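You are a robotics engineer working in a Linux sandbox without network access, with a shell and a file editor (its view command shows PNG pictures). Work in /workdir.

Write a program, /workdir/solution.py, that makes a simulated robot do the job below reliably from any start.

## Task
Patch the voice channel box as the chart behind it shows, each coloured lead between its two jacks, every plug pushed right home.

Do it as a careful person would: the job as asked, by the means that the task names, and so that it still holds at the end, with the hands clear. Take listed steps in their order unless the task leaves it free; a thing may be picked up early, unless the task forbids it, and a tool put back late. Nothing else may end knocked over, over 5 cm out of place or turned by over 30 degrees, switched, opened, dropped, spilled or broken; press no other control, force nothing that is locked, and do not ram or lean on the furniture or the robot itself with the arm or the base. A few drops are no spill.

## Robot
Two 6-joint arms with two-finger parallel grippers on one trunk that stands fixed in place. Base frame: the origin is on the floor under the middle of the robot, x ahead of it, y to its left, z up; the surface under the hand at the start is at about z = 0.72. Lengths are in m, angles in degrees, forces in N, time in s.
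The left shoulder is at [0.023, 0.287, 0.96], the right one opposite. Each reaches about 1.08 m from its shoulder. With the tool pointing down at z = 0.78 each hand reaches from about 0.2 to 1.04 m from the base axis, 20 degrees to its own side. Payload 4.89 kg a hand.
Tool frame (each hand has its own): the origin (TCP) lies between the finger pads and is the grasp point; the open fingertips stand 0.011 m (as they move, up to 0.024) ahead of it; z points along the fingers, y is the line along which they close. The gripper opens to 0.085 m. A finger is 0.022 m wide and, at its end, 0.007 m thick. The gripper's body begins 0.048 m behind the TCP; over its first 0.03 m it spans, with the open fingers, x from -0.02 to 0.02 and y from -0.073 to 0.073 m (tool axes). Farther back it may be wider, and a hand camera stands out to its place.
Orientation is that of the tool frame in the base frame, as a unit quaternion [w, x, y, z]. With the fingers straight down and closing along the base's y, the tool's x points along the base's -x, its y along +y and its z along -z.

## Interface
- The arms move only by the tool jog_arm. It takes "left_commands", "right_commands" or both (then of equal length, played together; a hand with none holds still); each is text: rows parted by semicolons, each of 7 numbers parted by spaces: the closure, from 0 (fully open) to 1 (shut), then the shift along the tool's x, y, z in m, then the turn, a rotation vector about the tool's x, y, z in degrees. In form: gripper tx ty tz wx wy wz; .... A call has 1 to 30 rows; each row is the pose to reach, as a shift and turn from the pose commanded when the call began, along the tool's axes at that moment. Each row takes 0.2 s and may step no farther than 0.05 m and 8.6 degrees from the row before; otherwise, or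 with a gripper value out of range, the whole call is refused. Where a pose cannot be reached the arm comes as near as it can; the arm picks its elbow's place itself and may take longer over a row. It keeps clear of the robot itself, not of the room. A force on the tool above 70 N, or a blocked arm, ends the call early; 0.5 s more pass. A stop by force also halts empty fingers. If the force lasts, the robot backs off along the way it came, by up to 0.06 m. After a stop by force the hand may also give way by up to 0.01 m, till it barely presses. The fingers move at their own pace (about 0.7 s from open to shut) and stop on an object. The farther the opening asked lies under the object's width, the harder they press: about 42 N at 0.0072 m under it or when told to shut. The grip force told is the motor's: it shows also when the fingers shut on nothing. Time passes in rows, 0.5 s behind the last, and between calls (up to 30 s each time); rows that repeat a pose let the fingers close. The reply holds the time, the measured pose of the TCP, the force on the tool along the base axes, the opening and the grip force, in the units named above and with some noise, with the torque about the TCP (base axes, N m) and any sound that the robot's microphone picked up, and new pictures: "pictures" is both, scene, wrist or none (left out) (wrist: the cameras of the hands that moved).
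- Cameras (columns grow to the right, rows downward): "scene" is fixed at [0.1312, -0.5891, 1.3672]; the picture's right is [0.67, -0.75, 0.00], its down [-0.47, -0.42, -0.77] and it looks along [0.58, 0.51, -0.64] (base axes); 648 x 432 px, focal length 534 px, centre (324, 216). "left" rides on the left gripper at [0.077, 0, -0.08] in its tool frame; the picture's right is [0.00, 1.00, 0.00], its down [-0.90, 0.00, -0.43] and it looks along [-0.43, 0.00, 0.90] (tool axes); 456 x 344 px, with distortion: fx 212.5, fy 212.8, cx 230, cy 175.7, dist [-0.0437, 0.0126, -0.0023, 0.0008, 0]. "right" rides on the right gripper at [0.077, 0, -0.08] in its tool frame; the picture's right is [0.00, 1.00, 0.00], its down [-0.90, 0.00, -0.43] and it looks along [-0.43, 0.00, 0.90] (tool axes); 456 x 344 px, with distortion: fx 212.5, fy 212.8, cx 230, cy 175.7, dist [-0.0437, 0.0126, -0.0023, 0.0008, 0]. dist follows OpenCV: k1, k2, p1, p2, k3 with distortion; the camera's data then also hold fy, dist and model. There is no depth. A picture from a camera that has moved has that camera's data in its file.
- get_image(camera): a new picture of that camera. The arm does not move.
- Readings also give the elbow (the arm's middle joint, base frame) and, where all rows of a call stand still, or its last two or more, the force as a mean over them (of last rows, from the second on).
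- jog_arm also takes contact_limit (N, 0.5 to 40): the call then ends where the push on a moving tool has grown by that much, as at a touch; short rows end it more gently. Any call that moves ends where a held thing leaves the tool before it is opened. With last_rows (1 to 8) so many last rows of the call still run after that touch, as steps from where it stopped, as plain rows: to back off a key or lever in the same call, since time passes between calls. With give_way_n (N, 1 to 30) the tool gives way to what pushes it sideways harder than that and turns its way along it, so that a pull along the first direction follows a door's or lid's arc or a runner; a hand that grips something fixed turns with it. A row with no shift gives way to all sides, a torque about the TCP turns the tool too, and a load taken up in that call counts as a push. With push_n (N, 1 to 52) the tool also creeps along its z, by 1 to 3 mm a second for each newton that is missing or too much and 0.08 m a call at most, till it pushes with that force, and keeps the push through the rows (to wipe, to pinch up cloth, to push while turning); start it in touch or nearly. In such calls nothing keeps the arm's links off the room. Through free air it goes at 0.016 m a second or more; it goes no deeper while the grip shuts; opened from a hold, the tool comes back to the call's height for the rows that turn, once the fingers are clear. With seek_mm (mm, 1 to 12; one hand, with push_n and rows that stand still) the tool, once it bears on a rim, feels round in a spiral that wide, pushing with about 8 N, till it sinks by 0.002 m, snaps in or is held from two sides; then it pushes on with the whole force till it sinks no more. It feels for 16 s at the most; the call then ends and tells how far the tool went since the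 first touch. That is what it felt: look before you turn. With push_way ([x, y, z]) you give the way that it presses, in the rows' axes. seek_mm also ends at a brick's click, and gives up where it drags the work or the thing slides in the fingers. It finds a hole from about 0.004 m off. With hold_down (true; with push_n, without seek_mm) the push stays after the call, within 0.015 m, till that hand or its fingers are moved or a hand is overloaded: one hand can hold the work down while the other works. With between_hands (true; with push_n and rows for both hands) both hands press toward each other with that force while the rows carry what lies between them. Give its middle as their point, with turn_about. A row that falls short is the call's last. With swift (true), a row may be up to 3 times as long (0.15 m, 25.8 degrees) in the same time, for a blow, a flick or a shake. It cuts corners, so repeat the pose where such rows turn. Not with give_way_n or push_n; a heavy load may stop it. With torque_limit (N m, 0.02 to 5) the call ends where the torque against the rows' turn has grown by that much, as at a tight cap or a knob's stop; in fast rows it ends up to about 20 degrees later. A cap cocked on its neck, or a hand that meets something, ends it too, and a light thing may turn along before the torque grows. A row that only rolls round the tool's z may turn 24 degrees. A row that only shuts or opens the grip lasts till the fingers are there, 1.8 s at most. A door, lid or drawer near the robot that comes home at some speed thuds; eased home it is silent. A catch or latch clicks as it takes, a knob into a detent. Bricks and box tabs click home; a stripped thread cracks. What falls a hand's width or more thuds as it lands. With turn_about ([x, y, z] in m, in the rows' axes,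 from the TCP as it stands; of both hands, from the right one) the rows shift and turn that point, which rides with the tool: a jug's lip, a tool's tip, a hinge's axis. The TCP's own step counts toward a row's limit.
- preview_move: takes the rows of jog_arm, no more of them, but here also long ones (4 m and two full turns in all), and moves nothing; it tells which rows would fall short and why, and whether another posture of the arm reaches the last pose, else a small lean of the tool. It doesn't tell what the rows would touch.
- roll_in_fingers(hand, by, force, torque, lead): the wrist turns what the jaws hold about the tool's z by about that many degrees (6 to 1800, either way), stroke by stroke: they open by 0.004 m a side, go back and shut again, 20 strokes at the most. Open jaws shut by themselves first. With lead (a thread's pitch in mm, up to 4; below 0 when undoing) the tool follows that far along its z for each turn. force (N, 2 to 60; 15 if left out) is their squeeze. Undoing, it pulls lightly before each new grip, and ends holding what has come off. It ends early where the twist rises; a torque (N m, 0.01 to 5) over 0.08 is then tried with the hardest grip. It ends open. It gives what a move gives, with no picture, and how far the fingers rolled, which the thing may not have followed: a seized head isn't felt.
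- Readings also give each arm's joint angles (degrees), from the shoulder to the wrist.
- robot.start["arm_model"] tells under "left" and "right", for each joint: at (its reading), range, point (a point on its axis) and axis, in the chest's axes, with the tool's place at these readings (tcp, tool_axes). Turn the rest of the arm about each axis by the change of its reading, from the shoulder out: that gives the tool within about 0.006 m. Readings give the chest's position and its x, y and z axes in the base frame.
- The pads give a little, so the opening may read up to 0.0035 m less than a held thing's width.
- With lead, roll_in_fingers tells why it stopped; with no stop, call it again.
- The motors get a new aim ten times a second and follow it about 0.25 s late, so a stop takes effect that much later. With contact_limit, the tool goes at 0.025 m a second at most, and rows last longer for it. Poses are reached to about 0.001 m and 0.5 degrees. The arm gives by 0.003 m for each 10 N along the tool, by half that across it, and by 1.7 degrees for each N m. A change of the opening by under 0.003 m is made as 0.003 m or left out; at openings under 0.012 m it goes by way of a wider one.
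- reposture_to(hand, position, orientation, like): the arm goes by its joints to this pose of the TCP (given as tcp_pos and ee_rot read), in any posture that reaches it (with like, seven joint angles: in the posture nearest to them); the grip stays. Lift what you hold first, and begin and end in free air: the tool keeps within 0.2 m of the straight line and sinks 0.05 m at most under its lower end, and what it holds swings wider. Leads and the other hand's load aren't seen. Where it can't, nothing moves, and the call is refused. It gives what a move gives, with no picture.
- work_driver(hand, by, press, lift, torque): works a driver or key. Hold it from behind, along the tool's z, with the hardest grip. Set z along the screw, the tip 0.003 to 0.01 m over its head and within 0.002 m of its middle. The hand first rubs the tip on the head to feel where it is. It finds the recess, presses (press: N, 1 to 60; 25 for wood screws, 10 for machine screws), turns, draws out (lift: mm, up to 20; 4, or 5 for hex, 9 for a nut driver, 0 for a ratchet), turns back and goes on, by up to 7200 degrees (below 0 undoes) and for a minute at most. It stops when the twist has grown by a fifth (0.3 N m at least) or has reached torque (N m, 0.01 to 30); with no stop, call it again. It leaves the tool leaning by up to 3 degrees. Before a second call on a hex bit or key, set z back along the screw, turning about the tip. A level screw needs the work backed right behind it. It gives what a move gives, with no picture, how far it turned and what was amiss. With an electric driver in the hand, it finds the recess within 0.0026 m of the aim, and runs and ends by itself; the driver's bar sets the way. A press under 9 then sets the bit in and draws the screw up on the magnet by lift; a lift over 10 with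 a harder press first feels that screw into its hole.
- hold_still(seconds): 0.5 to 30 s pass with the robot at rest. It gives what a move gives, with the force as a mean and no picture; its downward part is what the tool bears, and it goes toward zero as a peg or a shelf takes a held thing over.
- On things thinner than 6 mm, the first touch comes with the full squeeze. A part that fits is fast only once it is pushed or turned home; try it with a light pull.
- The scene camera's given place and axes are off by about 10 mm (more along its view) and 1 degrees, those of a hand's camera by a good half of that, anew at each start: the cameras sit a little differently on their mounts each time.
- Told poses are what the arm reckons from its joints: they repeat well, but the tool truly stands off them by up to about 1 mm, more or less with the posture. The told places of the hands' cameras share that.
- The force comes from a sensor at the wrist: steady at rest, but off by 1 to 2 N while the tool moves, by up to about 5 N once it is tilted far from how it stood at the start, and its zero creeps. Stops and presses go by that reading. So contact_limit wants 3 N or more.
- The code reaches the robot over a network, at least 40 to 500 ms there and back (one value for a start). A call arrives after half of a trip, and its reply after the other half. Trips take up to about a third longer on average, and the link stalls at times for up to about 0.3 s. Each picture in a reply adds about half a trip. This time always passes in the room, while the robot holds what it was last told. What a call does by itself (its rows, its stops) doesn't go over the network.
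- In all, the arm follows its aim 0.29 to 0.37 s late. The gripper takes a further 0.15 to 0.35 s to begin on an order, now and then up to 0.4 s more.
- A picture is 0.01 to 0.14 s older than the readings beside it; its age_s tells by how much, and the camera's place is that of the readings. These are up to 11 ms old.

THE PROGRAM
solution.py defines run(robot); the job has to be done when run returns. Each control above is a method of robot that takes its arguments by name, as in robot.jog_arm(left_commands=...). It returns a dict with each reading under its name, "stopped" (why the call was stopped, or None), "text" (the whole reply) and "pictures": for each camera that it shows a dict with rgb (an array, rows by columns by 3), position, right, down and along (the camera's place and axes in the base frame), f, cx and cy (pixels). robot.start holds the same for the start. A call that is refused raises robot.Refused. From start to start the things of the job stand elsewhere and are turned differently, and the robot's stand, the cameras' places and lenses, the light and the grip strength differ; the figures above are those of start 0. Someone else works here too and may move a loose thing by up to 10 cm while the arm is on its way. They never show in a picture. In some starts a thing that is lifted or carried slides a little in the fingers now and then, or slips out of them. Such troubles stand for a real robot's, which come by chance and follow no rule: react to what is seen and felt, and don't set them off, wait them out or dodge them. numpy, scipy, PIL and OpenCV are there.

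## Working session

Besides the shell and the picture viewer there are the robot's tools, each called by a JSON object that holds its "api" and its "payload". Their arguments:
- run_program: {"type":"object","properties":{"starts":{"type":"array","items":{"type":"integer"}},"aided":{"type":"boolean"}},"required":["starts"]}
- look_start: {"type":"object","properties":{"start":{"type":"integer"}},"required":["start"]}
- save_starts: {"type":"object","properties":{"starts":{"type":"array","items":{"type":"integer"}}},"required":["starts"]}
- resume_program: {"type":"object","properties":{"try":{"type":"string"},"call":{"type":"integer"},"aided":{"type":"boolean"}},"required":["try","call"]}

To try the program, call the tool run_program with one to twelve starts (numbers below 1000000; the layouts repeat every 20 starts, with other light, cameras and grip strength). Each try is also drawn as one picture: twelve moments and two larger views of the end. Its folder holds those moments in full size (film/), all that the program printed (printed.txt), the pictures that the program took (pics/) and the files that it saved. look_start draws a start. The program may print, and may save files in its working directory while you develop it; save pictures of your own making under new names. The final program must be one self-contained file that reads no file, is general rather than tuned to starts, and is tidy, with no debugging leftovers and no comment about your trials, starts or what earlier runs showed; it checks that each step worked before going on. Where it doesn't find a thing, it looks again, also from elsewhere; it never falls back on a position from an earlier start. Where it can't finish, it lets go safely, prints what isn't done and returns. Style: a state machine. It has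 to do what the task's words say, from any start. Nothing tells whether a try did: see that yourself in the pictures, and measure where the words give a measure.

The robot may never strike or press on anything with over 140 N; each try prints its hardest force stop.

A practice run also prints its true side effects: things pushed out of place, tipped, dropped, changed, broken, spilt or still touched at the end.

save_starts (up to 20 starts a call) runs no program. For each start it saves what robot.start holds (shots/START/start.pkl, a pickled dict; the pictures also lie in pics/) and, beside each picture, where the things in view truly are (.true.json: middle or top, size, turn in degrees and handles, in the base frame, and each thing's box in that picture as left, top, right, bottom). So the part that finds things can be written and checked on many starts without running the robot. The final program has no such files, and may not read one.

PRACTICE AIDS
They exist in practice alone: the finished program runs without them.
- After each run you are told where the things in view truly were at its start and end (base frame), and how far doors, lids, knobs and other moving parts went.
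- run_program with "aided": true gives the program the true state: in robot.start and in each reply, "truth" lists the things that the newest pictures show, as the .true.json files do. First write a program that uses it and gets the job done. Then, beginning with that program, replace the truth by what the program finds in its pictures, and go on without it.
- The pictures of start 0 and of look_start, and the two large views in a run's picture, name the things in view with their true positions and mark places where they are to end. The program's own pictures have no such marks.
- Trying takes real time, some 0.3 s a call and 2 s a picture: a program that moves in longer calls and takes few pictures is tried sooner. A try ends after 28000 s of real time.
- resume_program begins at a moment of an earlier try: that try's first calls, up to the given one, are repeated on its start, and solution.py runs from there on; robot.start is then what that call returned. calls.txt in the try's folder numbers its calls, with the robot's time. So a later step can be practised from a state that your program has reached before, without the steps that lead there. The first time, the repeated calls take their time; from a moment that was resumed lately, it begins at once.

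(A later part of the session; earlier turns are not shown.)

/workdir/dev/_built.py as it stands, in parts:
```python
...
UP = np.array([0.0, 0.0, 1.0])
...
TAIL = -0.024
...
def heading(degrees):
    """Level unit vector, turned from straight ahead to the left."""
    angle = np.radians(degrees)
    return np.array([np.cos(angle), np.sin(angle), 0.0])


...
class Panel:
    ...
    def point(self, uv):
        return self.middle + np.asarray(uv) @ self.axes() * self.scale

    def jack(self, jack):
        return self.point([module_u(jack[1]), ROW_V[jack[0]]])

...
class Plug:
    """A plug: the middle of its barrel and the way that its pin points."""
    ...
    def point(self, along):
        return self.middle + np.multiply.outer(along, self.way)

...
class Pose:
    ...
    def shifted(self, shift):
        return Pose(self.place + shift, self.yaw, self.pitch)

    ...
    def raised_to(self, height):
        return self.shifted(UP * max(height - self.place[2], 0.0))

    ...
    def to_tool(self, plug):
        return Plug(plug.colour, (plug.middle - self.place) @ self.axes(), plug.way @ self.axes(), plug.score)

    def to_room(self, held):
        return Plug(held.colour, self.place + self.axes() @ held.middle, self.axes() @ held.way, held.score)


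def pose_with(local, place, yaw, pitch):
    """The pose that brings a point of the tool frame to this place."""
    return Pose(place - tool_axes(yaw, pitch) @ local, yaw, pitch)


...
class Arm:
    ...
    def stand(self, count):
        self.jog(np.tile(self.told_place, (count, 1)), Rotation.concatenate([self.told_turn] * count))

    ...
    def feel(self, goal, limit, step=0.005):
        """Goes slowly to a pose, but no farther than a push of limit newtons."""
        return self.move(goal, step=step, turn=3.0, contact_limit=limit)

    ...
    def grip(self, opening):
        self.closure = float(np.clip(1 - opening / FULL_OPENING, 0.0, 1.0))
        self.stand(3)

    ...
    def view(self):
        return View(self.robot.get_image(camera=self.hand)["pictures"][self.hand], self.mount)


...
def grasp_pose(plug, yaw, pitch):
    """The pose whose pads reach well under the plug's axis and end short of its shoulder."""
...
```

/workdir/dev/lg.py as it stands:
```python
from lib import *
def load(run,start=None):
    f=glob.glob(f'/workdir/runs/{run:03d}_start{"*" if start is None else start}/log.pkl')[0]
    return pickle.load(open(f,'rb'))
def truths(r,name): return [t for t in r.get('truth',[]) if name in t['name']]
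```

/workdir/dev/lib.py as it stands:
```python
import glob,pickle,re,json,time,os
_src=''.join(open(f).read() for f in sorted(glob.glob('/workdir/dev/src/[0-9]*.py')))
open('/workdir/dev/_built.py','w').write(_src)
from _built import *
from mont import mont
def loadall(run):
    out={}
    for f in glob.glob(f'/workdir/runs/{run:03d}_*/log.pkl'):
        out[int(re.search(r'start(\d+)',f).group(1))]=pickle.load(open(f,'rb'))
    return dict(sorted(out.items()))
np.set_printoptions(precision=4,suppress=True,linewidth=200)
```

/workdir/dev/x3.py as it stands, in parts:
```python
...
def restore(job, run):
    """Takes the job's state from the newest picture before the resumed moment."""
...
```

```bash
cd /workdir/dev; cat devtail.py n.sh sh.py build.sh ed.py resume.py; ls /workdir; ./n.sh 035 3 | tail -80
```

```text
# ======== development wrapper
import pickle, time, traceback, os
np.set_printoptions(precision=4, suppress=True, linewidth=200)
DEV = dict(scene=False, stop_after=None, peek=('enter', 'push', 'sweep', 'back_out', 'put_down'))
class Rec:
    def __init__(s, robot):
        s.r = robot; s.start = robot.start; s.Refused = robot.Refused; s.log = []; s.clock = 0; s.n = 0; s.tag = ''; s.notes = open('notes.txt', 'w'); s.job = None
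    def say(s, *a):
        print(f'[{s.n} {s.clock:.0f}s]', *a, file=s.notes, flush=True)
    def jog_arm(s, **k):
        rep = s.r.jog_arm(**k); s.n += 1; s.clock = rep['clock']
        h = 'left' if 'left_commands' in k else 'right'
        s.log.append((s.n, s.tag, h, {a: b for a, b in rep.items() if a != 'text'}))
        if 'left_commands' in k and 'right_commands' in k and 'right hand' in (rep['stopped'] or ''): h = 'right'
        for a in rep:
            if 'out of reach' in a: s.say('  !! reach', s.tag, a[:6], rep[a])
        for x in HANDS:
            if rep[x + '_joint angles'][5] > 140: s.say('  !! fold', s.tag, x, rep[x + '_joint angles'])
        if (rep['stopped'] or rep.get('heard')) and not (s.tag in ('take', 'stage', 'enter', 'sweep') and k.get('contact_limit') in (4, 9) and 'as much' in (rep['stopped'] or '') and not rep.get('heard')):
            s.say('  !', s.tag, h, rep[h + '_tcp_pos'], 'F', rep[h + '_force'], 'open', rep[h + '_opening'], 'lim', k.get('contact_limit'), rep.get('heard', ''), (rep['stopped'] or '').replace('the force on the tool changed by as much as was asked', 'contact').split('; the commanded')[0])
        return rep
    def get_image(s, **k):
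        rep = s.r.get_image(**k); s.n += 1
        j = s.job
        s.log.append((s.n, s.tag, k['camera'], {**{a: b for a, b in rep.items() if a != 'text'}, 'ctx': dict(
            colour=j.colour, jack=j.jack, holder=j.arm and j.arm.hand, held=j.held and (j.held.middle.copy(), j.held.way.copy()), seated=dict(j.room.seated), home=set(j.home), seat=j.seat and (j.seat.place, j.seat.yaw, j.seat.pitch), last_seen=dict(j.last_seen), covered=np.packbits(j.room.covered),
            box=j.room.box and (j.room.box.middle, j.room.box.yaw), chart=j.room.chart and (j.room.chart.middle, j.room.chart.yaw),
            arms={h: (a.pose.place, a.pose.yaw, a.pose.pitch, a.mount, a.opening) for h, a in j.arms.items()})}))
        return rep
    def __getattr__(s, name):
        return getattr(s.r, name)
def _wrap(name, rec, fmt):
    f = globals()[name]
    def g(*a, **k):
        r = f(*a, **k); rec.say('   ', name, fmt(r, *a)); return r
    globals()[name] = g
def _pl(p): return f'({p.middle[0]:.3f},{p.middle[1]:.3f},{p.middle[2]:.3f} b{bearing(p.way):.0f} e{np.degrees(np.arcsin(p.way[2])):.0f} s{p.score:.2f})'
def _true(rec, job):
    r = ([{}] + [e[3] for e in rec.log if 'truth' in e[3]])[-1]
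    T = [t for t in r.get('truth', []) if t['name'] == f'{job.colour} jumper plug']
    if not T or job.jack is None or job.arm is None: return ''
    j = job.room.box.jack(job.jack); t = min(T, key=lambda t: np.linalg.norm(t['centre'] - j)); d = (t['centre'] - j) * 1e3
    return f"true {d @ heading(job.arm.pose.yaw):.1f} {d @ heading(job.arm.pose.yaw + 90):.1f} {d[2]:.1f} tilt {t['tilt']} pitch {job.arm.pose.pitch:.0f}"
def _near(rec, p):
    r = [e[3] for e in rec.log if 'truth' in e[3]]
    T = [t for t in r[-1]['truth'] if t['name'] == f'{p.colour} jumper plug'] if r else []
    if not T: return ''
    c = p.point(0.0135); t = min(T, key=lambda t: np.linalg.norm(t['centre'] - c)); d = (t['centre'] - c) * 1e3; side = unit(np.cross(UP, p.way))
    return f"err along {d @ p.way:.1f} side {d @ side:.1f} up {d @ np.cross(p.way, side):.1f} rise {t['tilt'] - 90 - p.rise():.0f}"
def run(robot):
    rec = Rec(robot); job = Job(rec); rec.job = job
    _wrap('best_grasp', rec, lambda g, room, plugs, *a: ' '.join(map(_pl, plugs)) + ' -> ' + (g and f'{g.hand} {_pl(g.plug)} pitch {g.pose.pitch:.0f} yaw {g.pose.yaw:.0f} direct {g.direct} merit {g.merit:.2f}' or 'None'))
    _wrap('seat_and_rest', rec, lambda r, room, *a: f'turn {r[0].yaw - room.box.yaw:.0f} rest {_pl(r[1])} rel {wrapped(bearing(-r[1].way) - r[0].yaw):.0f}')
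    _wrap('measure_plug', rec, lambda p, v, *a: f'{len(v)} {_pl(p)} ' + _near(rec, p))
    _wrap('find_plugs', rec, lambda r, v, c, *a: c + ' ' + ' '.join(map(_pl, r)))
    _wrap('find_box', rec, lambda p, v, near=None: f'{rec.tag} ' + (f'{p.gap_to(near) * 1e3:.1f}' if p and near else str(p and 'ok')))
    _r = route
    def route_(*a):
        r = _r(*a)
        if r[0] < -0.005: rec.say('    tight route', rec.tag, round(r[0], 3))
        return r
    globals()['route'] = route_
    _m = MouthSearch.missed
    def missed(self, *a):
        rec.say('    missed', np.round(np.array(a) * 1e3, 1), _true(rec, job)); _m(self, *a)
    MouthSearch.missed = missed
    globals().get('dev_setup', lambda *a: None)(rec, job)
    counts = Counter(); last = ''
    try:
        state = globals().get('dev_first', lambda j: j.find_box)(job)
        while state is not None:
            rec.tag = state.__name__; counts[rec.tag] += 1
            if rec.tag in DEV['peek'] and job.arm: job.arm.view()
            if rec.tag == 'release' and DEV.get('gap', True): job.arm.view()
            if rec.tag == 'choose' and DEV.get('side', False) and last == 'release' and job.anchor():
                tag = rec.tag; rec.tag = 'side'; a = job.arm; b = job.room.box
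                a.closure = 0.0; job.travel(a, camera_pose(b.point([0.04, 0.0]) + UP * 0.07, 0.27, b.yaw - 65 * SIDE[a.hand], 66)); a.view(); rec.tag = tag
            last = rec.tag
            if rec.tag not in ('choose', 'check_box', 'aim', 'take', 'withdraw'): rec.say(rec.tag, job.colour, job.jack, _true(rec, job) if rec.tag in ('enter', 'push', 'release', 'regrip', 'grip_standing', 'back_out', 'unplug') else '')
            state = state()
            if DEV['stop_after'] and counts[DEV['stop_after'][0]] >= DEV['stop_after'][1]: break
    except Exception:
        traceback.print_exc(file=rec.notes); print(traceback.format_exc()[-600:])
    finally:
        Z = {}
        for e in rec.log:
            for c in COLOURS:
                T = [t for t in e[3].get('truth', []) if t['name'] == c + ' jumper plug']
                if len(T) == 2: Z[c] = [round((t['centre'][2] - 0.772) * 1e3) for t in T]
        if Z: print('proud', *[f'{c[0]}{z}' for c, z in Z.items() if any(z)], end=' ')
        rec.notes.close()
        print('home', len(job.home), 't', round(rec.clock), *[f'{k} {v}' for k, v in counts.items() if k in ('locate', 'stage', 'put_down', 'back_out', 'regrip', 'reach_in', 'unplug', 'measure_box', 'sweep')])
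        for e in rec.log:
            for p in e[3].get('pictures', {}).values(): p.pop('rgb', None) if DEV.get('light') else None
        pickle.dump((robot.start, rec.log), open('log.pkl', 'wb'))
#!/bin/bash
# n.sh run [start]: compact notes
for f in /workdir/runs/$(printf %03d $1)_start${2:-*}/notes.txt; do echo "== $f" | sed 's/.*runs.//'; grep -v -E "find_plugs|best_grasp|measure_plug|seat_and_rest|find_box|calibrate|read_chart|survey" $f | sed -E "s/ [0-9]+s\]/]/; s/\('(I|O)[A-Z]*', ([0-9])\)/\1\2/; s/stopped in row ([0-9]+) \([a-z]+ hand\):/r\1/; s/ open 0.0/ o/; s/ +/ /g" | cut -c1-150; done
# sh.py run start tags cols scale [first last] : pictures taken in those states
from lg import *
import sys
run,start=int(sys.argv[1]),int(sys.argv[2]); tags=sys.argv[3].split(','); cols=int(sys.argv[4]); sc=float(sys.argv[5])
lo,hi=(int(sys.argv[6]),int(sys.argv[7])) if len(sys.argv)>6 else (0,10**6)
st,log=load(run,start); ims=[]
for n,tag,h,r in log:
    if (tag in tags or tags==['all']) and lo<=n<=hi and h in r.get('pictures',{}) and 'rgb' in r['pictures'][h]:
        i=np.asarray(r['pictures'][h]['rgb'])[...,::-1]
        i=np.ascontiguousarray(i[::-1,::-1]) if h!='scene' else cv2.resize(i,(456,304),interpolation=cv2.INTER_AREA)
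        cv2.putText(i,f'{n} {tag} {h}',(3,14),0,0.5,(0,255,255),1); ims.append(i)
mont(ims,cols,'z.png',sc); print(len(ims))
#!/bin/bash
# build.sh [extra file]: development build; build.sh final: the clean program
cd /workdir/dev
if [ "$1" = final ]; then cat src/[0-9]*.py > ../solution.py; else cat src/[0-9]*.py devtail.py $1 > ../solution.py; fi
python3 -c "import ast;ast.parse(open('/workdir/solution.py').read())" && wc -l ../solution.py
def sub(f,*pairs):
    s=open(f).read()
    for a,b in pairs:
        if isinstance(a,tuple):
            i=s.index(a[0]); j=s.index(a[1],i); s=s[:i]+b+s[j:]
        else:
            assert s.count(a)==1,(f,a,s.count(a)); s=s.replace(a,b)
    open(f,'w').write(s)
import glob
def restore(job, run):
    """Takes the job's state from the newest picture before the resumed moment."""
    start = job.arms['left'].robot.start
    for f in glob.glob(f'/workdir/runs/{run:03d}_*/log.pkl'):
        st, log = pickle.load(open(f, 'rb'))
        hit = [k for k, e in enumerate(log) if abs(e[3].get('clock', -9) - start['clock']) < 0.8 and all(np.allclose(e[3][h + '_tcp_pos'], start[h + '_tcp_pos'], atol=0.002) for h in HANDS)]
        if hit: break
    else: raise RuntimeError('no match')
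    c = [e[3]['ctx'] for e in log[:hit[-1] + 2] if 'ctx' in e[3]][-1]
    job.colour, job.jack = c['colour'], c['jack']
    job.room.seated = dict(c['seated']); job.room.box = Panel(*c['box']); job.room.chart = Panel(*c['chart'], CHART_SLOPE, CHART_SCALE)
    job.wiring = {'blue':[('OUT',3),('IN',5)],'white':[('OUT',4),('IN',3)],'yellow':[('OUT',2),('IN',4)],'red':[('OUT',0),('IN',2)]}
    for h, a in job.arms.items():
        a.mount = c['arms'][h][3]; a.closure = 1.0 if a.opening < 0.017 else float(np.clip(1 - a.opening / 0.085, 0, 1))
    job.arm = job.arms[c['holder']]; job.held = c['held'] and Plug(job.colour, *c['held'])
    job.home = set(c.get('home', c['seated'])); job.seat = c.get('seat') and Pose(*c['seat']); job.last_seen = dict(c.get('last_seen', {}))
    for e in log[:hit[-1] + 1]:
        if e[1] in ('survey', 'check_box') and 'ctx' in e[3]: job.room.map_table([View(e[3]['pictures'][e[2]], e[3]['ctx']['arms'][e[2]][3])], job.colour)
def report(job, tag):
    arm = job.arm; r = [e[3] for e in arm.robot.log if 'clock' in e[3]][-1]; h = arm.hand
    j = job.room.box.jack(job.jack); est = arm.pose.to_room(job.held); f = heading(arm.pose.yaw); side = heading(arm.pose.yaw + 90)
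    T = [t for t in r.get('truth', []) if t['name'] == job.colour + ' jumper plug']
    t = min(T, key=lambda t: np.linalg.norm(t['centre'] - j)) if T else None
    F = np.array(r.get(h + '_mean force', r[h + '_force'])); M = np.array(r[h + '_torque']); tip = est.point(TIP) - j
    print(f"{tag:8s} t{r['clock']:.0f} tip {tip@f*1e3:5.1f} {tip@side*1e3:5.1f} {tip[2]*1e3:5.1f} pitch {arm.pose.pitch:.1f} F {F@f:5.1f} {F@side:5.1f} {F[2]:5.1f} M {M@side:5.2f} op {arm.opening*1e3:.1f}",
          t and f"true c {(t['centre']-j)@f*1e3:.1f} {(t['centre']-j)[2]*1e3:.1f} tilt {t['tilt']}", arm.heard, (arm.stopped or '')[:20], [v for k, v in r.items() if 'went' in k], file=arm.robot.notes)
dev
pics
runs
shots
solution.py
start0
029_start3/notes.txtgrep: /workdir/runs/029_start3/notes.txt: No such file or directory
```

```bash
cd /workdir/dev; grep -n "" ../runs/035_start3/notes.txt | grep -v -E "find_box|find_plugs" | tail -75 | cut -c1-220; python3 sh.py 35 3 aim,locate 5 0.6 540 690
```

```text
89:[281 757s] locate white ('IN', 3) 
92:[289 768s]     best_grasp (0.456,-0.124,0.726 b179 e0 s0.94) -> right (0.456,-0.124,0.726 b179 e0 s0.94) pitch -45 yaw -1 direct True merit 1.80
93:[298 784s]     measure_plug 3 (0.455,-0.124,0.728 b179 e1 s0.93) err along 1.1 side 1.2 up -1.3 rise -1
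94:[304 802s] carry white ('IN', 3) 
95:[307 816s] line_up white ('IN', 3) 
97:[310 822s] enter white ('IN', 3) true 42.2 -40.3 6.2 tilt 0 pitch 45
98:[312 830s]     missed [0.5 0.  0.6] true 1.5 0.4 34.2 tilt 0 pitch 45
99:[315 836s]     missed [ 3.5  0.  -0.5] true 1.5 -0.6 35.2 tilt 4 pitch 50
100:[319 843s] push white ('IN', 3) true 1.5 0.4 26.2 tilt 2 pitch 43
101:[320 848s]   ! push right [0.6165, -0.0737, 0.797] F [-1.3, -2.8, 1.8] open 0.0133 lim 27 snap stopped in row 19 (right hand): contact
102:[321 848s] release white ('IN', 3) true 0.5 0.4 6.2 tilt 1 pitch 45
104:[328 869s] locate yellow ('OUT', 2) 
107:[336 882s]     best_grasp (0.668,-0.377,0.726 b157 e0 s0.95) (0.682,-0.345,0.726 b156 e0 s0.95) -> right (0.682,-0.345,0.726 b156 e0 s0.95) pitch 0 yaw -24 direct False merit 0.79
108:[343 894s]     measure_plug 3 (0.682,-0.345,0.726 b157 e0 s0.95) err along 1.5 side 0.4 up 0.5 rise 0
109:[349 912s] stage yellow ('OUT', 2) 
110:[359 959s] let_go yellow ('OUT', 2) 
112:[364 970s] locate yellow ('OUT', 2) 
115:[372 982s]     best_grasp (0.478,-0.196,0.726 b-136 e0 s0.94) -> right (0.478,-0.196,0.726 b-136 e0 s0.94) pitch -45 yaw 44 direct True merit 1.76
116:[381 998s]     measure_plug 3 (0.478,-0.196,0.726 b-136 e0 s0.94) err along 1.6 side 0.4 up 0.5 rise 0
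117:[387 1016s] carry yellow ('OUT', 2) 
118:[387 1016s]     seat_and_rest turn -45 rest (0.474,-0.139,0.726 b-151 e0 s0.00) rel 69
119:[396 1058s] line_up yellow ('OUT', 2) 
121:[399 1065s] enter yellow ('OUT', 2) true -0.6 -0.5 109.2 tilt 1 pitch 45
122:[402 1074s] push yellow ('OUT', 2) true -0.6 -0.5 25.2 tilt 0 pitch 46
123:[403 1078s]   ! push right [0.6596, -0.0149, 0.7971] F [1.4, -3.3, 0.3] open 0.0133 lim 27 snap stopped in row 19 (right hand): contact
124:[404 1078s] release yellow ('OUT', 2) true -0.6 -0.5 6.2 tilt 1 pitch 47
126:[412 1102s] locate yellow ('IN', 4) 
129:[420 1114s]     best_grasp (0.521,-0.070,0.733 b-146 e-15 s0.94) -> right (0.521,-0.070,0.733 b-146 e-15 s0.94) pitch -30 yaw 34 direct True merit 1.75
130:[427 1126s]     measure_plug 3 (0.522,-0.071,0.730 b-147 e-7 s0.93) err along 1.9 side -0.3 up 0.0 rise -2
131:[433 1144s] carry yellow ('IN', 4) 
132:[436 1158s] line_up yellow ('IN', 4) 
134:[439 1163s] enter yellow ('IN', 4) true 40.8 82.3 6.2 tilt 0 pitch 45
135:[442 1172s] push yellow ('IN', 4) true -0.0 0.3 25.2 tilt 1 pitch 46
136:[443 1177s]   ! push right [0.6213, -0.115, 0.7966] F [-0.3, -1.7, 1.3] open 0.0144 lim 27 snap stopped in row 19 (right hand): contact
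137:[444 1177s] release yellow ('IN', 4) true -0.0 0.3 6.2 tilt 0 pitch 48
139:[451 1203s] locate red ('OUT', 0) 
142:[463 1224s]     best_grasp (0.590,0.195,0.726 b179 e0 s0.92) (0.589,0.159,0.726 b179 e0 s0.92) -> left (0.590,0.195,0.726 b179 e0 s0.92) pitch 0 yaw -1 direct False merit 0.79
143:[470 1235s]     measure_plug 3 (0.589,0.195,0.726 b179 e0 s0.94) err along 1.6 side -0.6 up 0.5 rise 0
144:[476 1252s] stage red ('OUT', 0) 
145:[486 1298s] let_go red ('OUT', 0) 
147:[491 1310s] locate red ('OUT', 0) 
150:[499 1321s]     best_grasp (0.450,0.135,0.726 b136 e0 s0.95) (0.435,0.037,0.726 b-160 e0 s0.93) -> left (0.435,0.037,0.726 b-160 e0 s0.93) pitch -45 yaw 20 direct True merit 1.79
151:[508 1338s]     measure_plug 3 (0.436,0.038,0.729 b-154 e-3 s0.94) err along 0.6 side -0.3 up -1.3 rise -4
152:[514 1356s] carry red ('OUT', 0) 
153:[514 1356s]     seat_and_rest turn 5 rest (0.556,0.255,0.726 b119 e0 s0.00) rel -71
154:[523 1399s] line_up red ('OUT', 0) 
156:[526 1406s] enter red ('OUT', 0) true 1.4 0.1 109.2 tilt 4 pitch 45
157:[528 1414s]     missed [ 0.5  0.  -0.8] true 1.4 0.1 35.2 tilt 4 pitch 46
158:[531 1420s]     missed [ 5.   0.  -0.2] true 2.4 -0.1 35.2 tilt 9 pitch 51
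159:[534 1426s]     missed [8.5 0.  0.6] true 3.5 0.7 35.2 tilt 13 pitch 55
160:[538 1434s] push red ('OUT', 0) true 0.4 0.2 25.2 tilt 1 pitch 40
161:[539 1439s]   ! push left [0.6486, 0.0501, 0.7984] F [-0.7, 0.4, 2.9] open 0.0133 lim 27 snap stopped in row 19 (left hand): contact
162:[540 1439s] release red ('OUT', 0) true -0.6 0.4 6.2 tilt 0 pitch 42
164:[547 1459s] locate red ('IN', 2) 
167:[557 1477s]     best_grasp (0.611,0.160,0.726 b140 e0 s0.92) -> left (0.611,0.160,0.726 b140 e0 s0.92) pitch 0 yaw -40 direct False merit 0.79
168:[566 1493s]     measure_plug 3 (0.611,0.160,0.726 b140 e0 s0.94) err along 2.1 side 0.2 up 0.5 rise 0
169:[572 1510s] stage red ('IN', 2) 
170:[577 1536s] let_go red ('IN', 2) 
172:[582 1548s] locate red ('IN', 2) 
174:[590 1561s]     tight route locate -0.006
176:[594 1569s]     best_grasp (0.559,0.071,0.726 b-159 e0 s0.91) -> left (0.559,0.071,0.726 b-159 e0 s0.91) pitch 15 yaw 21 direct False merit 0.44
177:[601 1580s]     measure_plug 3 (0.558,0.071,0.726 b-158 e0 s0.95) err along 1.9 side -0.4 up 0.5 rise 0
178:[607 1598s] stage red ('IN', 2) 
179:[612 1621s] let_go red ('IN', 2) 
181:[617 1632s] locate red ('IN', 2) 
184:[629 1653s]     best_grasp (0.553,0.069,0.726 b-156 e0 s0.92) -> left (0.553,0.069,0.726 b-156 e0 s0.92) pitch 15 yaw 24 direct False merit 0.58
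185:[636 1665s]     measure_plug 3 (0.553,0.069,0.726 b-156 e0 s0.94) err along 2.0 side -0.4 up 0.5 rise 0
186:[642 1682s] stage red ('IN', 2) 
187:[647 1705s] let_go red ('IN', 2) 
189:[652 1716s] locate red ('IN', 2) 
192:[664 1737s]     best_grasp (0.554,0.071,0.726 b-160 e0 s0.92) -> left (0.554,0.071,0.726 b-160 e0 s0.92) pitch 15 yaw 20 direct False merit 0.58
193:[671 1748s]     measure_plug 3 (0.554,0.072,0.726 b-159 e0 s0.94) err along 1.4 side 0.4 up 0.5 rise 0
194:[677 1766s] stage red ('IN', 2) 
195:[682 1788s] let_go red ('IN', 2) 
196:[684 1795s] finish red ('IN', 2) 
28
```

View /workdir/dev/z.png

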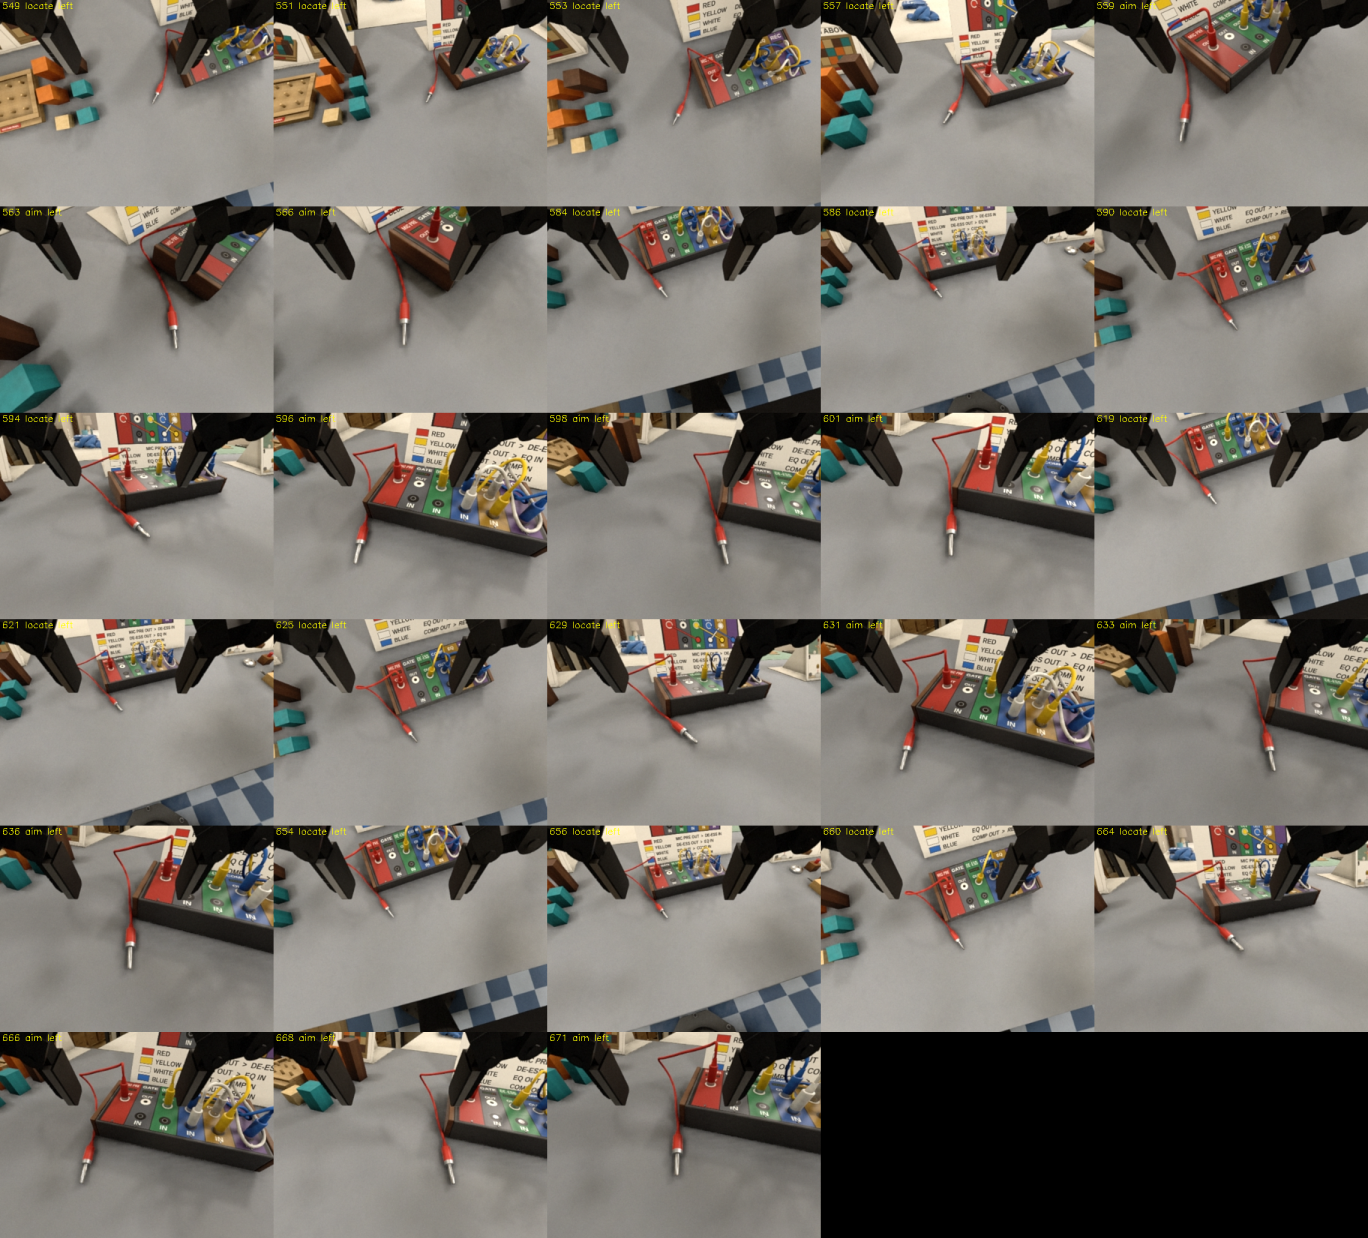

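```bash
cd /workdir/dev; cat lg.py; python3 - <<'E'
from lg import *
st,log=load(35,3)
for n,tag,h,r in log:
    if 572<=n<=584 or 607<=n<=614:
        T=[np.round(t['centre'],3) for t in r.get('truth',[]) if t['name']=='red jumper plug']
        print(n,tag,h,r.get(h+'_tcp_pos'),r.get(h+'_force'),r.get(h+'_opening'),r.get('stopped'),T)
E
```

```text
from lib import *
def load(run,start=None):
    f=glob.glob(f'/workdir/runs/{run:03d}_start{"*" if start is None else start}/log.pkl')[0]
    return pickle.load(open(f,'rb'))
def truths(r,name): return [t for t in r.get('truth',[]) if name in t['name']]
572 take left [0.6252, 0.1486, 0.8046] [-0.5, 0.2, 0.0] 0.0133 None [array([0.615, 0.158, 0.786]), array([0.667, 0.054, 0.772])]
573 stage left [0.6249, 0.1486, 0.9001] [0.4, -0.3, -0.4] 0.0133 None [array([0.615, 0.157, 0.882]), array([0.667, 0.054, 0.772])]
574 stage left [0.5293, 0.0898, 0.8998] [0.4, 0.7, 0.6] 0.0133 None [array([0.517, 0.094, 0.882]), array([0.667, 0.054, 0.772])]
575 stage left [0.4369, 0.0333, 0.9004] [0.0, 0.7, -0.2] 0.0137 None [array([0.424, 0.033, 0.882]), array([0.667, 0.054, 0.772])]
576 stage left [0.4366, 0.0331, 0.7854] [-0.2, 0.0, 1.3] 0.0133 None [array([0.424, 0.032, 0.767]), array([0.667, 0.054, 0.772])]
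577 stage left [0.437, 0.0329, 0.7449] [-0.5, 0.2, 1.6] 0.0133 stopped in row 11 (left hand): the force on the tool changed by as much as was asked; the commanded pose now lies on the row's line, as far along as the tool got [array([0.424, 0.032, 0.727]), array([0.667, 0.054, 0.772])]
578 let_go left [0.437, 0.0329, 0.745] [-0.5, 0.3, 1.1] 0.0248 None [array([0.544, 0.066, 0.727]), array([0.667, 0.054, 0.772])]
579 withdraw left [0.4373, 0.0326, 0.8344] [-0.7, -0.2, 0.6] 0.0248 None [array([0.544, 0.066, 0.727]), array([0.667, 0.054, 0.772])]
580 check_box left [0.4377, 0.0321, 0.9602] [-0.7, 1.1, -0.2] 0.0853 None [array([0.544, 0.066, 0.727]), array([0.667, 0.054, 0.772])]
581 check_box left [0.5629, -0.0582, 1.0147] [-0.3, 0.4, 0.1] 0.0853 None [array([0.544, 0.066, 0.727]), array([0.667, 0.054, 0.772])]
582 check_box left None None None None [array([0.544, 0.066, 0.727]), array([0.667, 0.054, 0.772])]
583 locate left [0.4852, 0.02, 0.9971] [0.5, -0.1, -0.3] 0.0853 None [array([0.544, 0.066, 0.727]), array([0.667, 0.054, 0.772])]
584 locate left None None None None [array([0.544, 0.066, 0.727]), array([0.667, 0.054, 0.772])]
607 take left [0.5738, 0.0773, 0.8071] [-0.7, 0.8, -0.4] 0.014 None [array([0.562, 0.073, 0.787]), array([0.667, 0.054, 0.772])]
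608 stage left [0.5737, 0.0768, 0.8999] [-0.2, 0.9, -0.3] 0.014 None [array([0.562, 0.073, 0.88 ]), array([0.667, 0.054, 0.772])]
609 stage left [0.5041, 0.0555, 0.9] [0.1, 0.5, 0.8] 0.014 None [array([0.492, 0.053, 0.88 ]), array([0.667, 0.054, 0.772])]
610 stage left [0.4355, 0.0334, 0.8994] [-0.1, 0.6, 0.7] 0.014 None [array([0.423, 0.033, 0.879]), array([0.667, 0.054, 0.772])]
611 stage left [0.4352, 0.0336, 0.7871] [-0.5, 0.8, 1.5] 0.014 None [array([0.423, 0.033, 0.767]), array([0.667, 0.054, 0.772])]
612 stage left [0.4349, 0.033, 0.747] [-0.7, 0.1, 1.9] 0.014 stopped in row 11 (left hand): the force on the tool changed by as much as was asked; the commanded pose now lies on the row's line, as far along as the tool got [array([0.423, 0.032, 0.727]), array([0.667, 0.054, 0.772])]
613 let_go left [0.4348, 0.0331, 0.7471] [-1.0, 0.5, 1.0] 0.0256 None [array([0.539, 0.063, 0.727]), array([0.667, 0.054, 0.772])]
614 withdraw left [0.4258, 0.0324, 0.8361] [-0.5, 0.4, 0.2] 0.0256 None [array([0.539, 0.063, 0.727]), array([0.667, 0.054, 0.772])]
```

```bash
cd /workdir/dev; cat resume.py - > x3.py <<'E'

def dev_first(job):
    restore(job, 35)
    job.colour='red'; job.jack=('IN',2); job.arm=job.arms['left']
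    arm=job.arm
    pose=arm.pose
    plug=Plug('red',np.array([0.611,0.160,0.7265]),heading(140))
    job.held=grasp_pose(plug,-40.0,0.0).to_tool(plug)
    def tr(tag):
        r=[e[3] for e in arm.robot.log if 'truth' in e[3]][-1]
        print(tag, r['clock'], arm.pose.place, r.get('left_force'), [np.round(t['centre'],3) for t in r['truth'] if t['name']=='red jumper plug'], (arm.stopped or '')[:20], arm.opening)
    def x():
        held=job.held
        foot=job.room.box.jack(('OUT',0))+UP*0.043
        yaw=job.room.box.yaw+15
        d=-heading(yaw)*np.cos(np.radians(55))+UP*np.sin(np.radians(55))
        at=lambda L: pose_with(held.point(TAIL), foot+d*L, yaw, -50.0)
        arm.feel(arm.pose.raised_to(0.93),8); arm.feel(at(0.22),8); tr('0.22'); arm.view()
        arm.feel(at(0.36),4,0.002); tr('taut'); arm.view()
        print('length', np.linalg.norm(arm.pose.to_room(held).point(TAIL)-foot))
        arm.stand(25); tr('held')
        arm.feel(at(0.24),8); 
        rest=Plug('red',np.array([0.437,0.033,0.7265]),heading(185))
        goal=pose_with(held.middle,rest.middle,5.0,0.0)
        arm.feel(goal.shifted(UP*0.04),12); arm.feel(goal.shifted(-UP*0.002),4); tr('down')
        arm.grip(0.025); tr('open'); arm.feel(arm.pose.shifted(UP*0.1),8); arm.view(); tr('away')
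    return x
E
./build.sh x3.py; sed -n 570,574p ../runs/035_start3/calls.txt | cut -c1-150
```

```text
1581 ../solution.py
570 1504.6 s jog_arm
571 1506.4 s jog_arm
572 1510.3 s jog_arm
573 1515.8 s jog_arm
574 1521.7 s jog_arm
```

{"api": "resume_program", "payload": {"try": "035_start3", "call": 572, "aided": true}}

```text
start 3: the program ran to its end; ended at 1575 s after 15 calls; force stops 0; side effects: none; picture: runs/036_start3/film.png
truly, at the start (base frame, m): red jumper lead middle [0.689, 0.175, 0.723]; red jumper plug middle [0.573, 0.16, 0.727], turned -91.0 degrees; red jumper plug middle [0.574, 0.196, 0.727], turned -91.0 degrees; yellow jumper lead middle [0.766, -0.402, 0.723]; yellow jumper plug middle [0.668, -0.339, 0.727], turned -113.0 degrees; yellow jumper plug middle [0.654, -0.372, 0.727], turned -113.0 degrees; white jumper lead middle [0.779, 0.306, 0.723]; white jumper plug middle [0.665, 0.281, 0.727], turned -87.0 degrees; white jumper plug middle [0.663, 0.317, 0.727], turned -87.0 degrees; blue jumper lead middle [0.633, -0.199, 0.723]; blue jumper plug middle [0.52, -0.206, 0.727], turned -50.0 degrees; blue jumper plug middle [0.543, -0.233, 0.727], turned -50.0 degrees; low diffuser block middle [0.585, 0.375, 0.747], turned -87.0 degrees; voice channel box middle [0.674, -0.048, 0.743], turned -85.0 degrees; low diffuser block middle [0.66, 0.375, 0.747], turned -88.0 degrees; tall diffuser block middle [0.735, 0.375, 0.772], turned -94.0 degrees
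truly, at the end (base frame, m): red jumper lead middle [0.568, 0.083, 0.787]; red jumper plug middle [0.424, 0.027, 0.727], turned 122.0 degrees; red jumper plug middle [0.667, 0.054, 0.772], turned -79.0 degrees; yellow jumper lead middle [0.681, -0.078, 0.807]; yellow jumper plug middle [0.64, -0.113, 0.772], turned 110.0 degrees; yellow jumper plug middle [0.674, -0.028, 0.772], turned -130.0 degrees; white jumper lead middle [0.657, -0.126, 0.8]; white jumper plug middle [0.682, -0.109, 0.772], turned -100.0 degrees; white jumper plug middle [0.636, -0.072, 0.772], turned 94.0 degrees; blue jumper lead middle [0.683, -0.114, 0.793]; blue jumper plug middle [0.644, -0.154, 0.772], turned 140.0 degrees; blue jumper plug middle [0.678, -0.069, 0.772], turned -44.0 degrees; voice channel box middle [0.674, -0.048, 0.743], turned -85.0 degrees; china door knob middle [0.37, -0.6, 0.733], turned -90.0 degrees; hinge post middle [0.451, -0.527, 0.741], turned -90.0 degrees; frame thumb nut middle [0.37, -0.665, 0.727], turned -90.0 degrees
0.22 1528.4 [0.5471 0.0099 1.0211] [1.8, -0.4, -0.9] [array([0.526, 0.003, 1.02 ]), array([0.667, 0.054, 0.772])]  0.0137
taut 1540.3 [ 0.4982 -0.0084  1.0946] [3.2, -0.2, -1.8] [array([ 0.477, -0.016,  1.093]), array([0.667, 0.054, 0.772])] stopped in row 24 (l 0.0133
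length 0.3101567242485021
held 1546.5 [ 0.4983 -0.0083  1.0945] [3.0, -0.2, -1.7] [array([ 0.477, -0.016,  1.093]), array([0.667, 0.054, 0.772])]  0.0133
down 1567.3 [0.435  0.0334 0.7449] [0.6, 0.4, 1.8] [array([0.422, 0.032, 0.727]), array([0.667, 0.054, 0.772])] stopped in row 11 (l 0.0133
open 1569.2 [0.435  0.0334 0.7449] [0.2, 0.3, 1.1] [array([0.424, 0.027, 0.727]), array([0.667, 0.054, 0.772])]  0.0248
Traceback (most recent call last):
  File "solution.py", line 1512, in run
    state = state()
  File "solution.py", line 1580, in x
    arm.grip(0.025); tr('open'); arm.feel(arm.pose.shifted(UP*0.1),8); arm.view(); tr('away')
                                                                                   ~~^^^^^^^^
  File "solution.py", line 1565, in tr
    print(tag, r['clock'], arm.pose.place, r.get('left_force'), [np.round(t['centre'],3) for t in r['truth'] if t['name']=='red jumper plug'], (arm.stopped or '')[:20], arm.opening)
               ~^^^^^^^^^
KeyError: 'clock'

proud r[-45, 0] home 7 t 1575
```

```bash
cd /workdir/dev; ./n.sh 35 1 | head -40; python3 - <<'E'
from lg import *
st,log=load(35,1)
k=0
for n,tag,h,r in log:
    if tag in('enter','push','release') and k<16:
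        k+=1
        T=[(np.round(t['centre'],4),t['tilt']) for t in r.get('truth',[]) if t['name']=='blue jumper plug' and t['centre'][2]>0.76]
        print(n,tag,h,r.get(h+'_tcp_pos'),r.get(h+'_force'),r.get(h+'_torque'),r.get(h+'_opening'),r.get(h+'_gripper_force'),(r.get('stopped') or '')[:20],r.get('heard'),T)
E
```

```text
035_start1/notes.txt
[33] locate blue O3 
[54] carry blue O3 
[63] line_up blue O3 
[66] enter blue O3 true -0.9 -0.1 109.2 tilt 0 pitch 55
[69] push blue O3 true -0.9 -0.1 25.2 tilt 1 pitch 56
[70] ! push right [0.7151, -0.0238, 0.7924] F [0.2, 0.2, 23.5] o133 lim 27 snap 
[72] release blue O3 true 0.5 -0.2 8.2 tilt 1 pitch 56
[79] locate blue I5 
[102] carry blue I5 
[103] ! carry right [0.6182, -0.0272, 0.889] F [4.2, -1.5, -0.1] o137 lim 8 r16 contact
[104] put_down blue I5 
[105] let_go blue I5 
[109] locate blue I5 
[119] tight route locate -0.008
[133] tight route locate -0.009
[137] tight route locate -0.009
[149] tight route locate -0.008
[161] tight route locate -0.008
[181] tight route locate -0.008
[193] locate blue I5 
[203] tight route locate -0.006
[207] tight route locate -0.006
[230] stage blue I5 
[234] let_go blue I5 
[239] locate blue I5 
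[262] carry blue I5 
[265] line_up blue I5 
[268] enter blue I5 true 42.1 81.3 9.2 tilt 0 pitch 45
[271] push blue I5 true -0.4 -0.7 26.2 tilt 2 pitch 45
[272] ! push right [0.6797, -0.0984, 0.7909] F [-0.7, -0.3, 15.8] o144 lim 27 snap 
[274] release blue I5 true 0.6 -0.8 6.2 tilt 0 pitch 45
[281] locate white O4 
[302] stage white O4 
[313] let_go white O4 
[318] locate white O4 
[343] carry white O4 
[351] line_up white O4 
[354] enter white O4 true 2.0 -0.6 108.2 tilt 3 pitch 45
[357] push white O4 true 2.0 -0.6 25.2 tilt 2 pitch 46
66 enter right None None None None None  None [(array([ 0.728, -0.009,  0.875]), 0)]
67 enter right [0.7148, -0.024, 0.8295] [-2.0, 0.1, -2.2] [0.19, -0.35, -0.11] 0.0133 32.9  None [(array([ 0.729, -0.008,  0.806]), 0)]
68 enter right [0.7143, -0.024, 0.8144] [-1.3, -0.4, 0.4] [0.19, -0.45, -0.14] 0.0133 32.4  None [(array([ 0.728, -0.009,  0.791]), 1)]
69 push right None None None None None  None [(array([ 0.728, -0.009,  0.791]), 1)]
70 push right [0.7151, -0.0238, 0.7924] [0.2, 0.2, 23.5] [0.51, -0.8, -0.2] 0.0133 32.5  snap [(array([ 0.729, -0.008,  0.772]), 1)]
71 push right [0.7157, -0.0233, 0.7938] [0.5, 1.6, 0.3] [0.34, -0.6, -0.16] 0.0133 32.6  None [(array([ 0.729, -0.008,  0.774]), 1)]
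72 release right None None None None None  None [(array([ 0.729, -0.008,  0.774]), 1)]
73 release right [0.7157, -0.0234, 0.7939] [-1.6, 0.4, -2.7] [0.21, -0.39, -0.13] 0.0211 0.1  None [(array([ 0.729, -0.008,  0.775]), 1)]
74 release right [0.699, -0.0415, 0.8102] [-1.5, 0.0, -2.8] [0.26, -0.36, -0.09] 0.0211 0.1  None [(array([ 0.729, -0.008,  0.775]), 1)]
75 release right [0.6419, -0.1046, 0.8387] [-1.5, 0.6, -2.4] [0.17, -0.33, -0.11] 0.0211 0.0  None [(array([ 0.729, -0.008,  0.775]), 1)]
76 release right [0.5889, -0.164, 0.8936] [-1.6, -0.1, -2.8] [0.25, -0.38, -0.08] 0.0211 0.0  None [(array([ 0.729, -0.008,  0.775]), 1)]
268 enter right None None None None None  None [(array([ 0.729, -0.009,  0.775]), 0), (array([ 0.697, -0.096,  0.876]), 1)]
269 enter right [0.679, -0.0983, 0.831] [-2.3, 1.2, -4.0] [-0.11, -0.64, -0.13] 0.0144 33.3  None [(array([ 0.729, -0.009,  0.775]), 0), (array([ 0.697, -0.096,  0.806]), 1)]
270 enter right [0.6794, -0.0985, 0.8171] [-3.1, 0.2, -2.0] [-0.11, -0.69, -0.15] 0.0144 32.7  None [(array([ 0.729, -0.009,  0.775]), 0), (array([ 0.698, -0.096,  0.792]), 2)]
271 push right None None None None None  None [(array([ 0.729, -0.009,  0.775]), 0), (array([ 0.698, -0.096,  0.792]), 2)]
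272 push right [0.6797, -0.0984, 0.7909] [-0.7, -0.3, 15.8] [-0.12, -1.07, -0.24] 0.0144 33.1  snap [(array([ 0.729, -0.009,  0.775]), 0), (array([ 0.699, -0.096,  0.772]), 1)]
```

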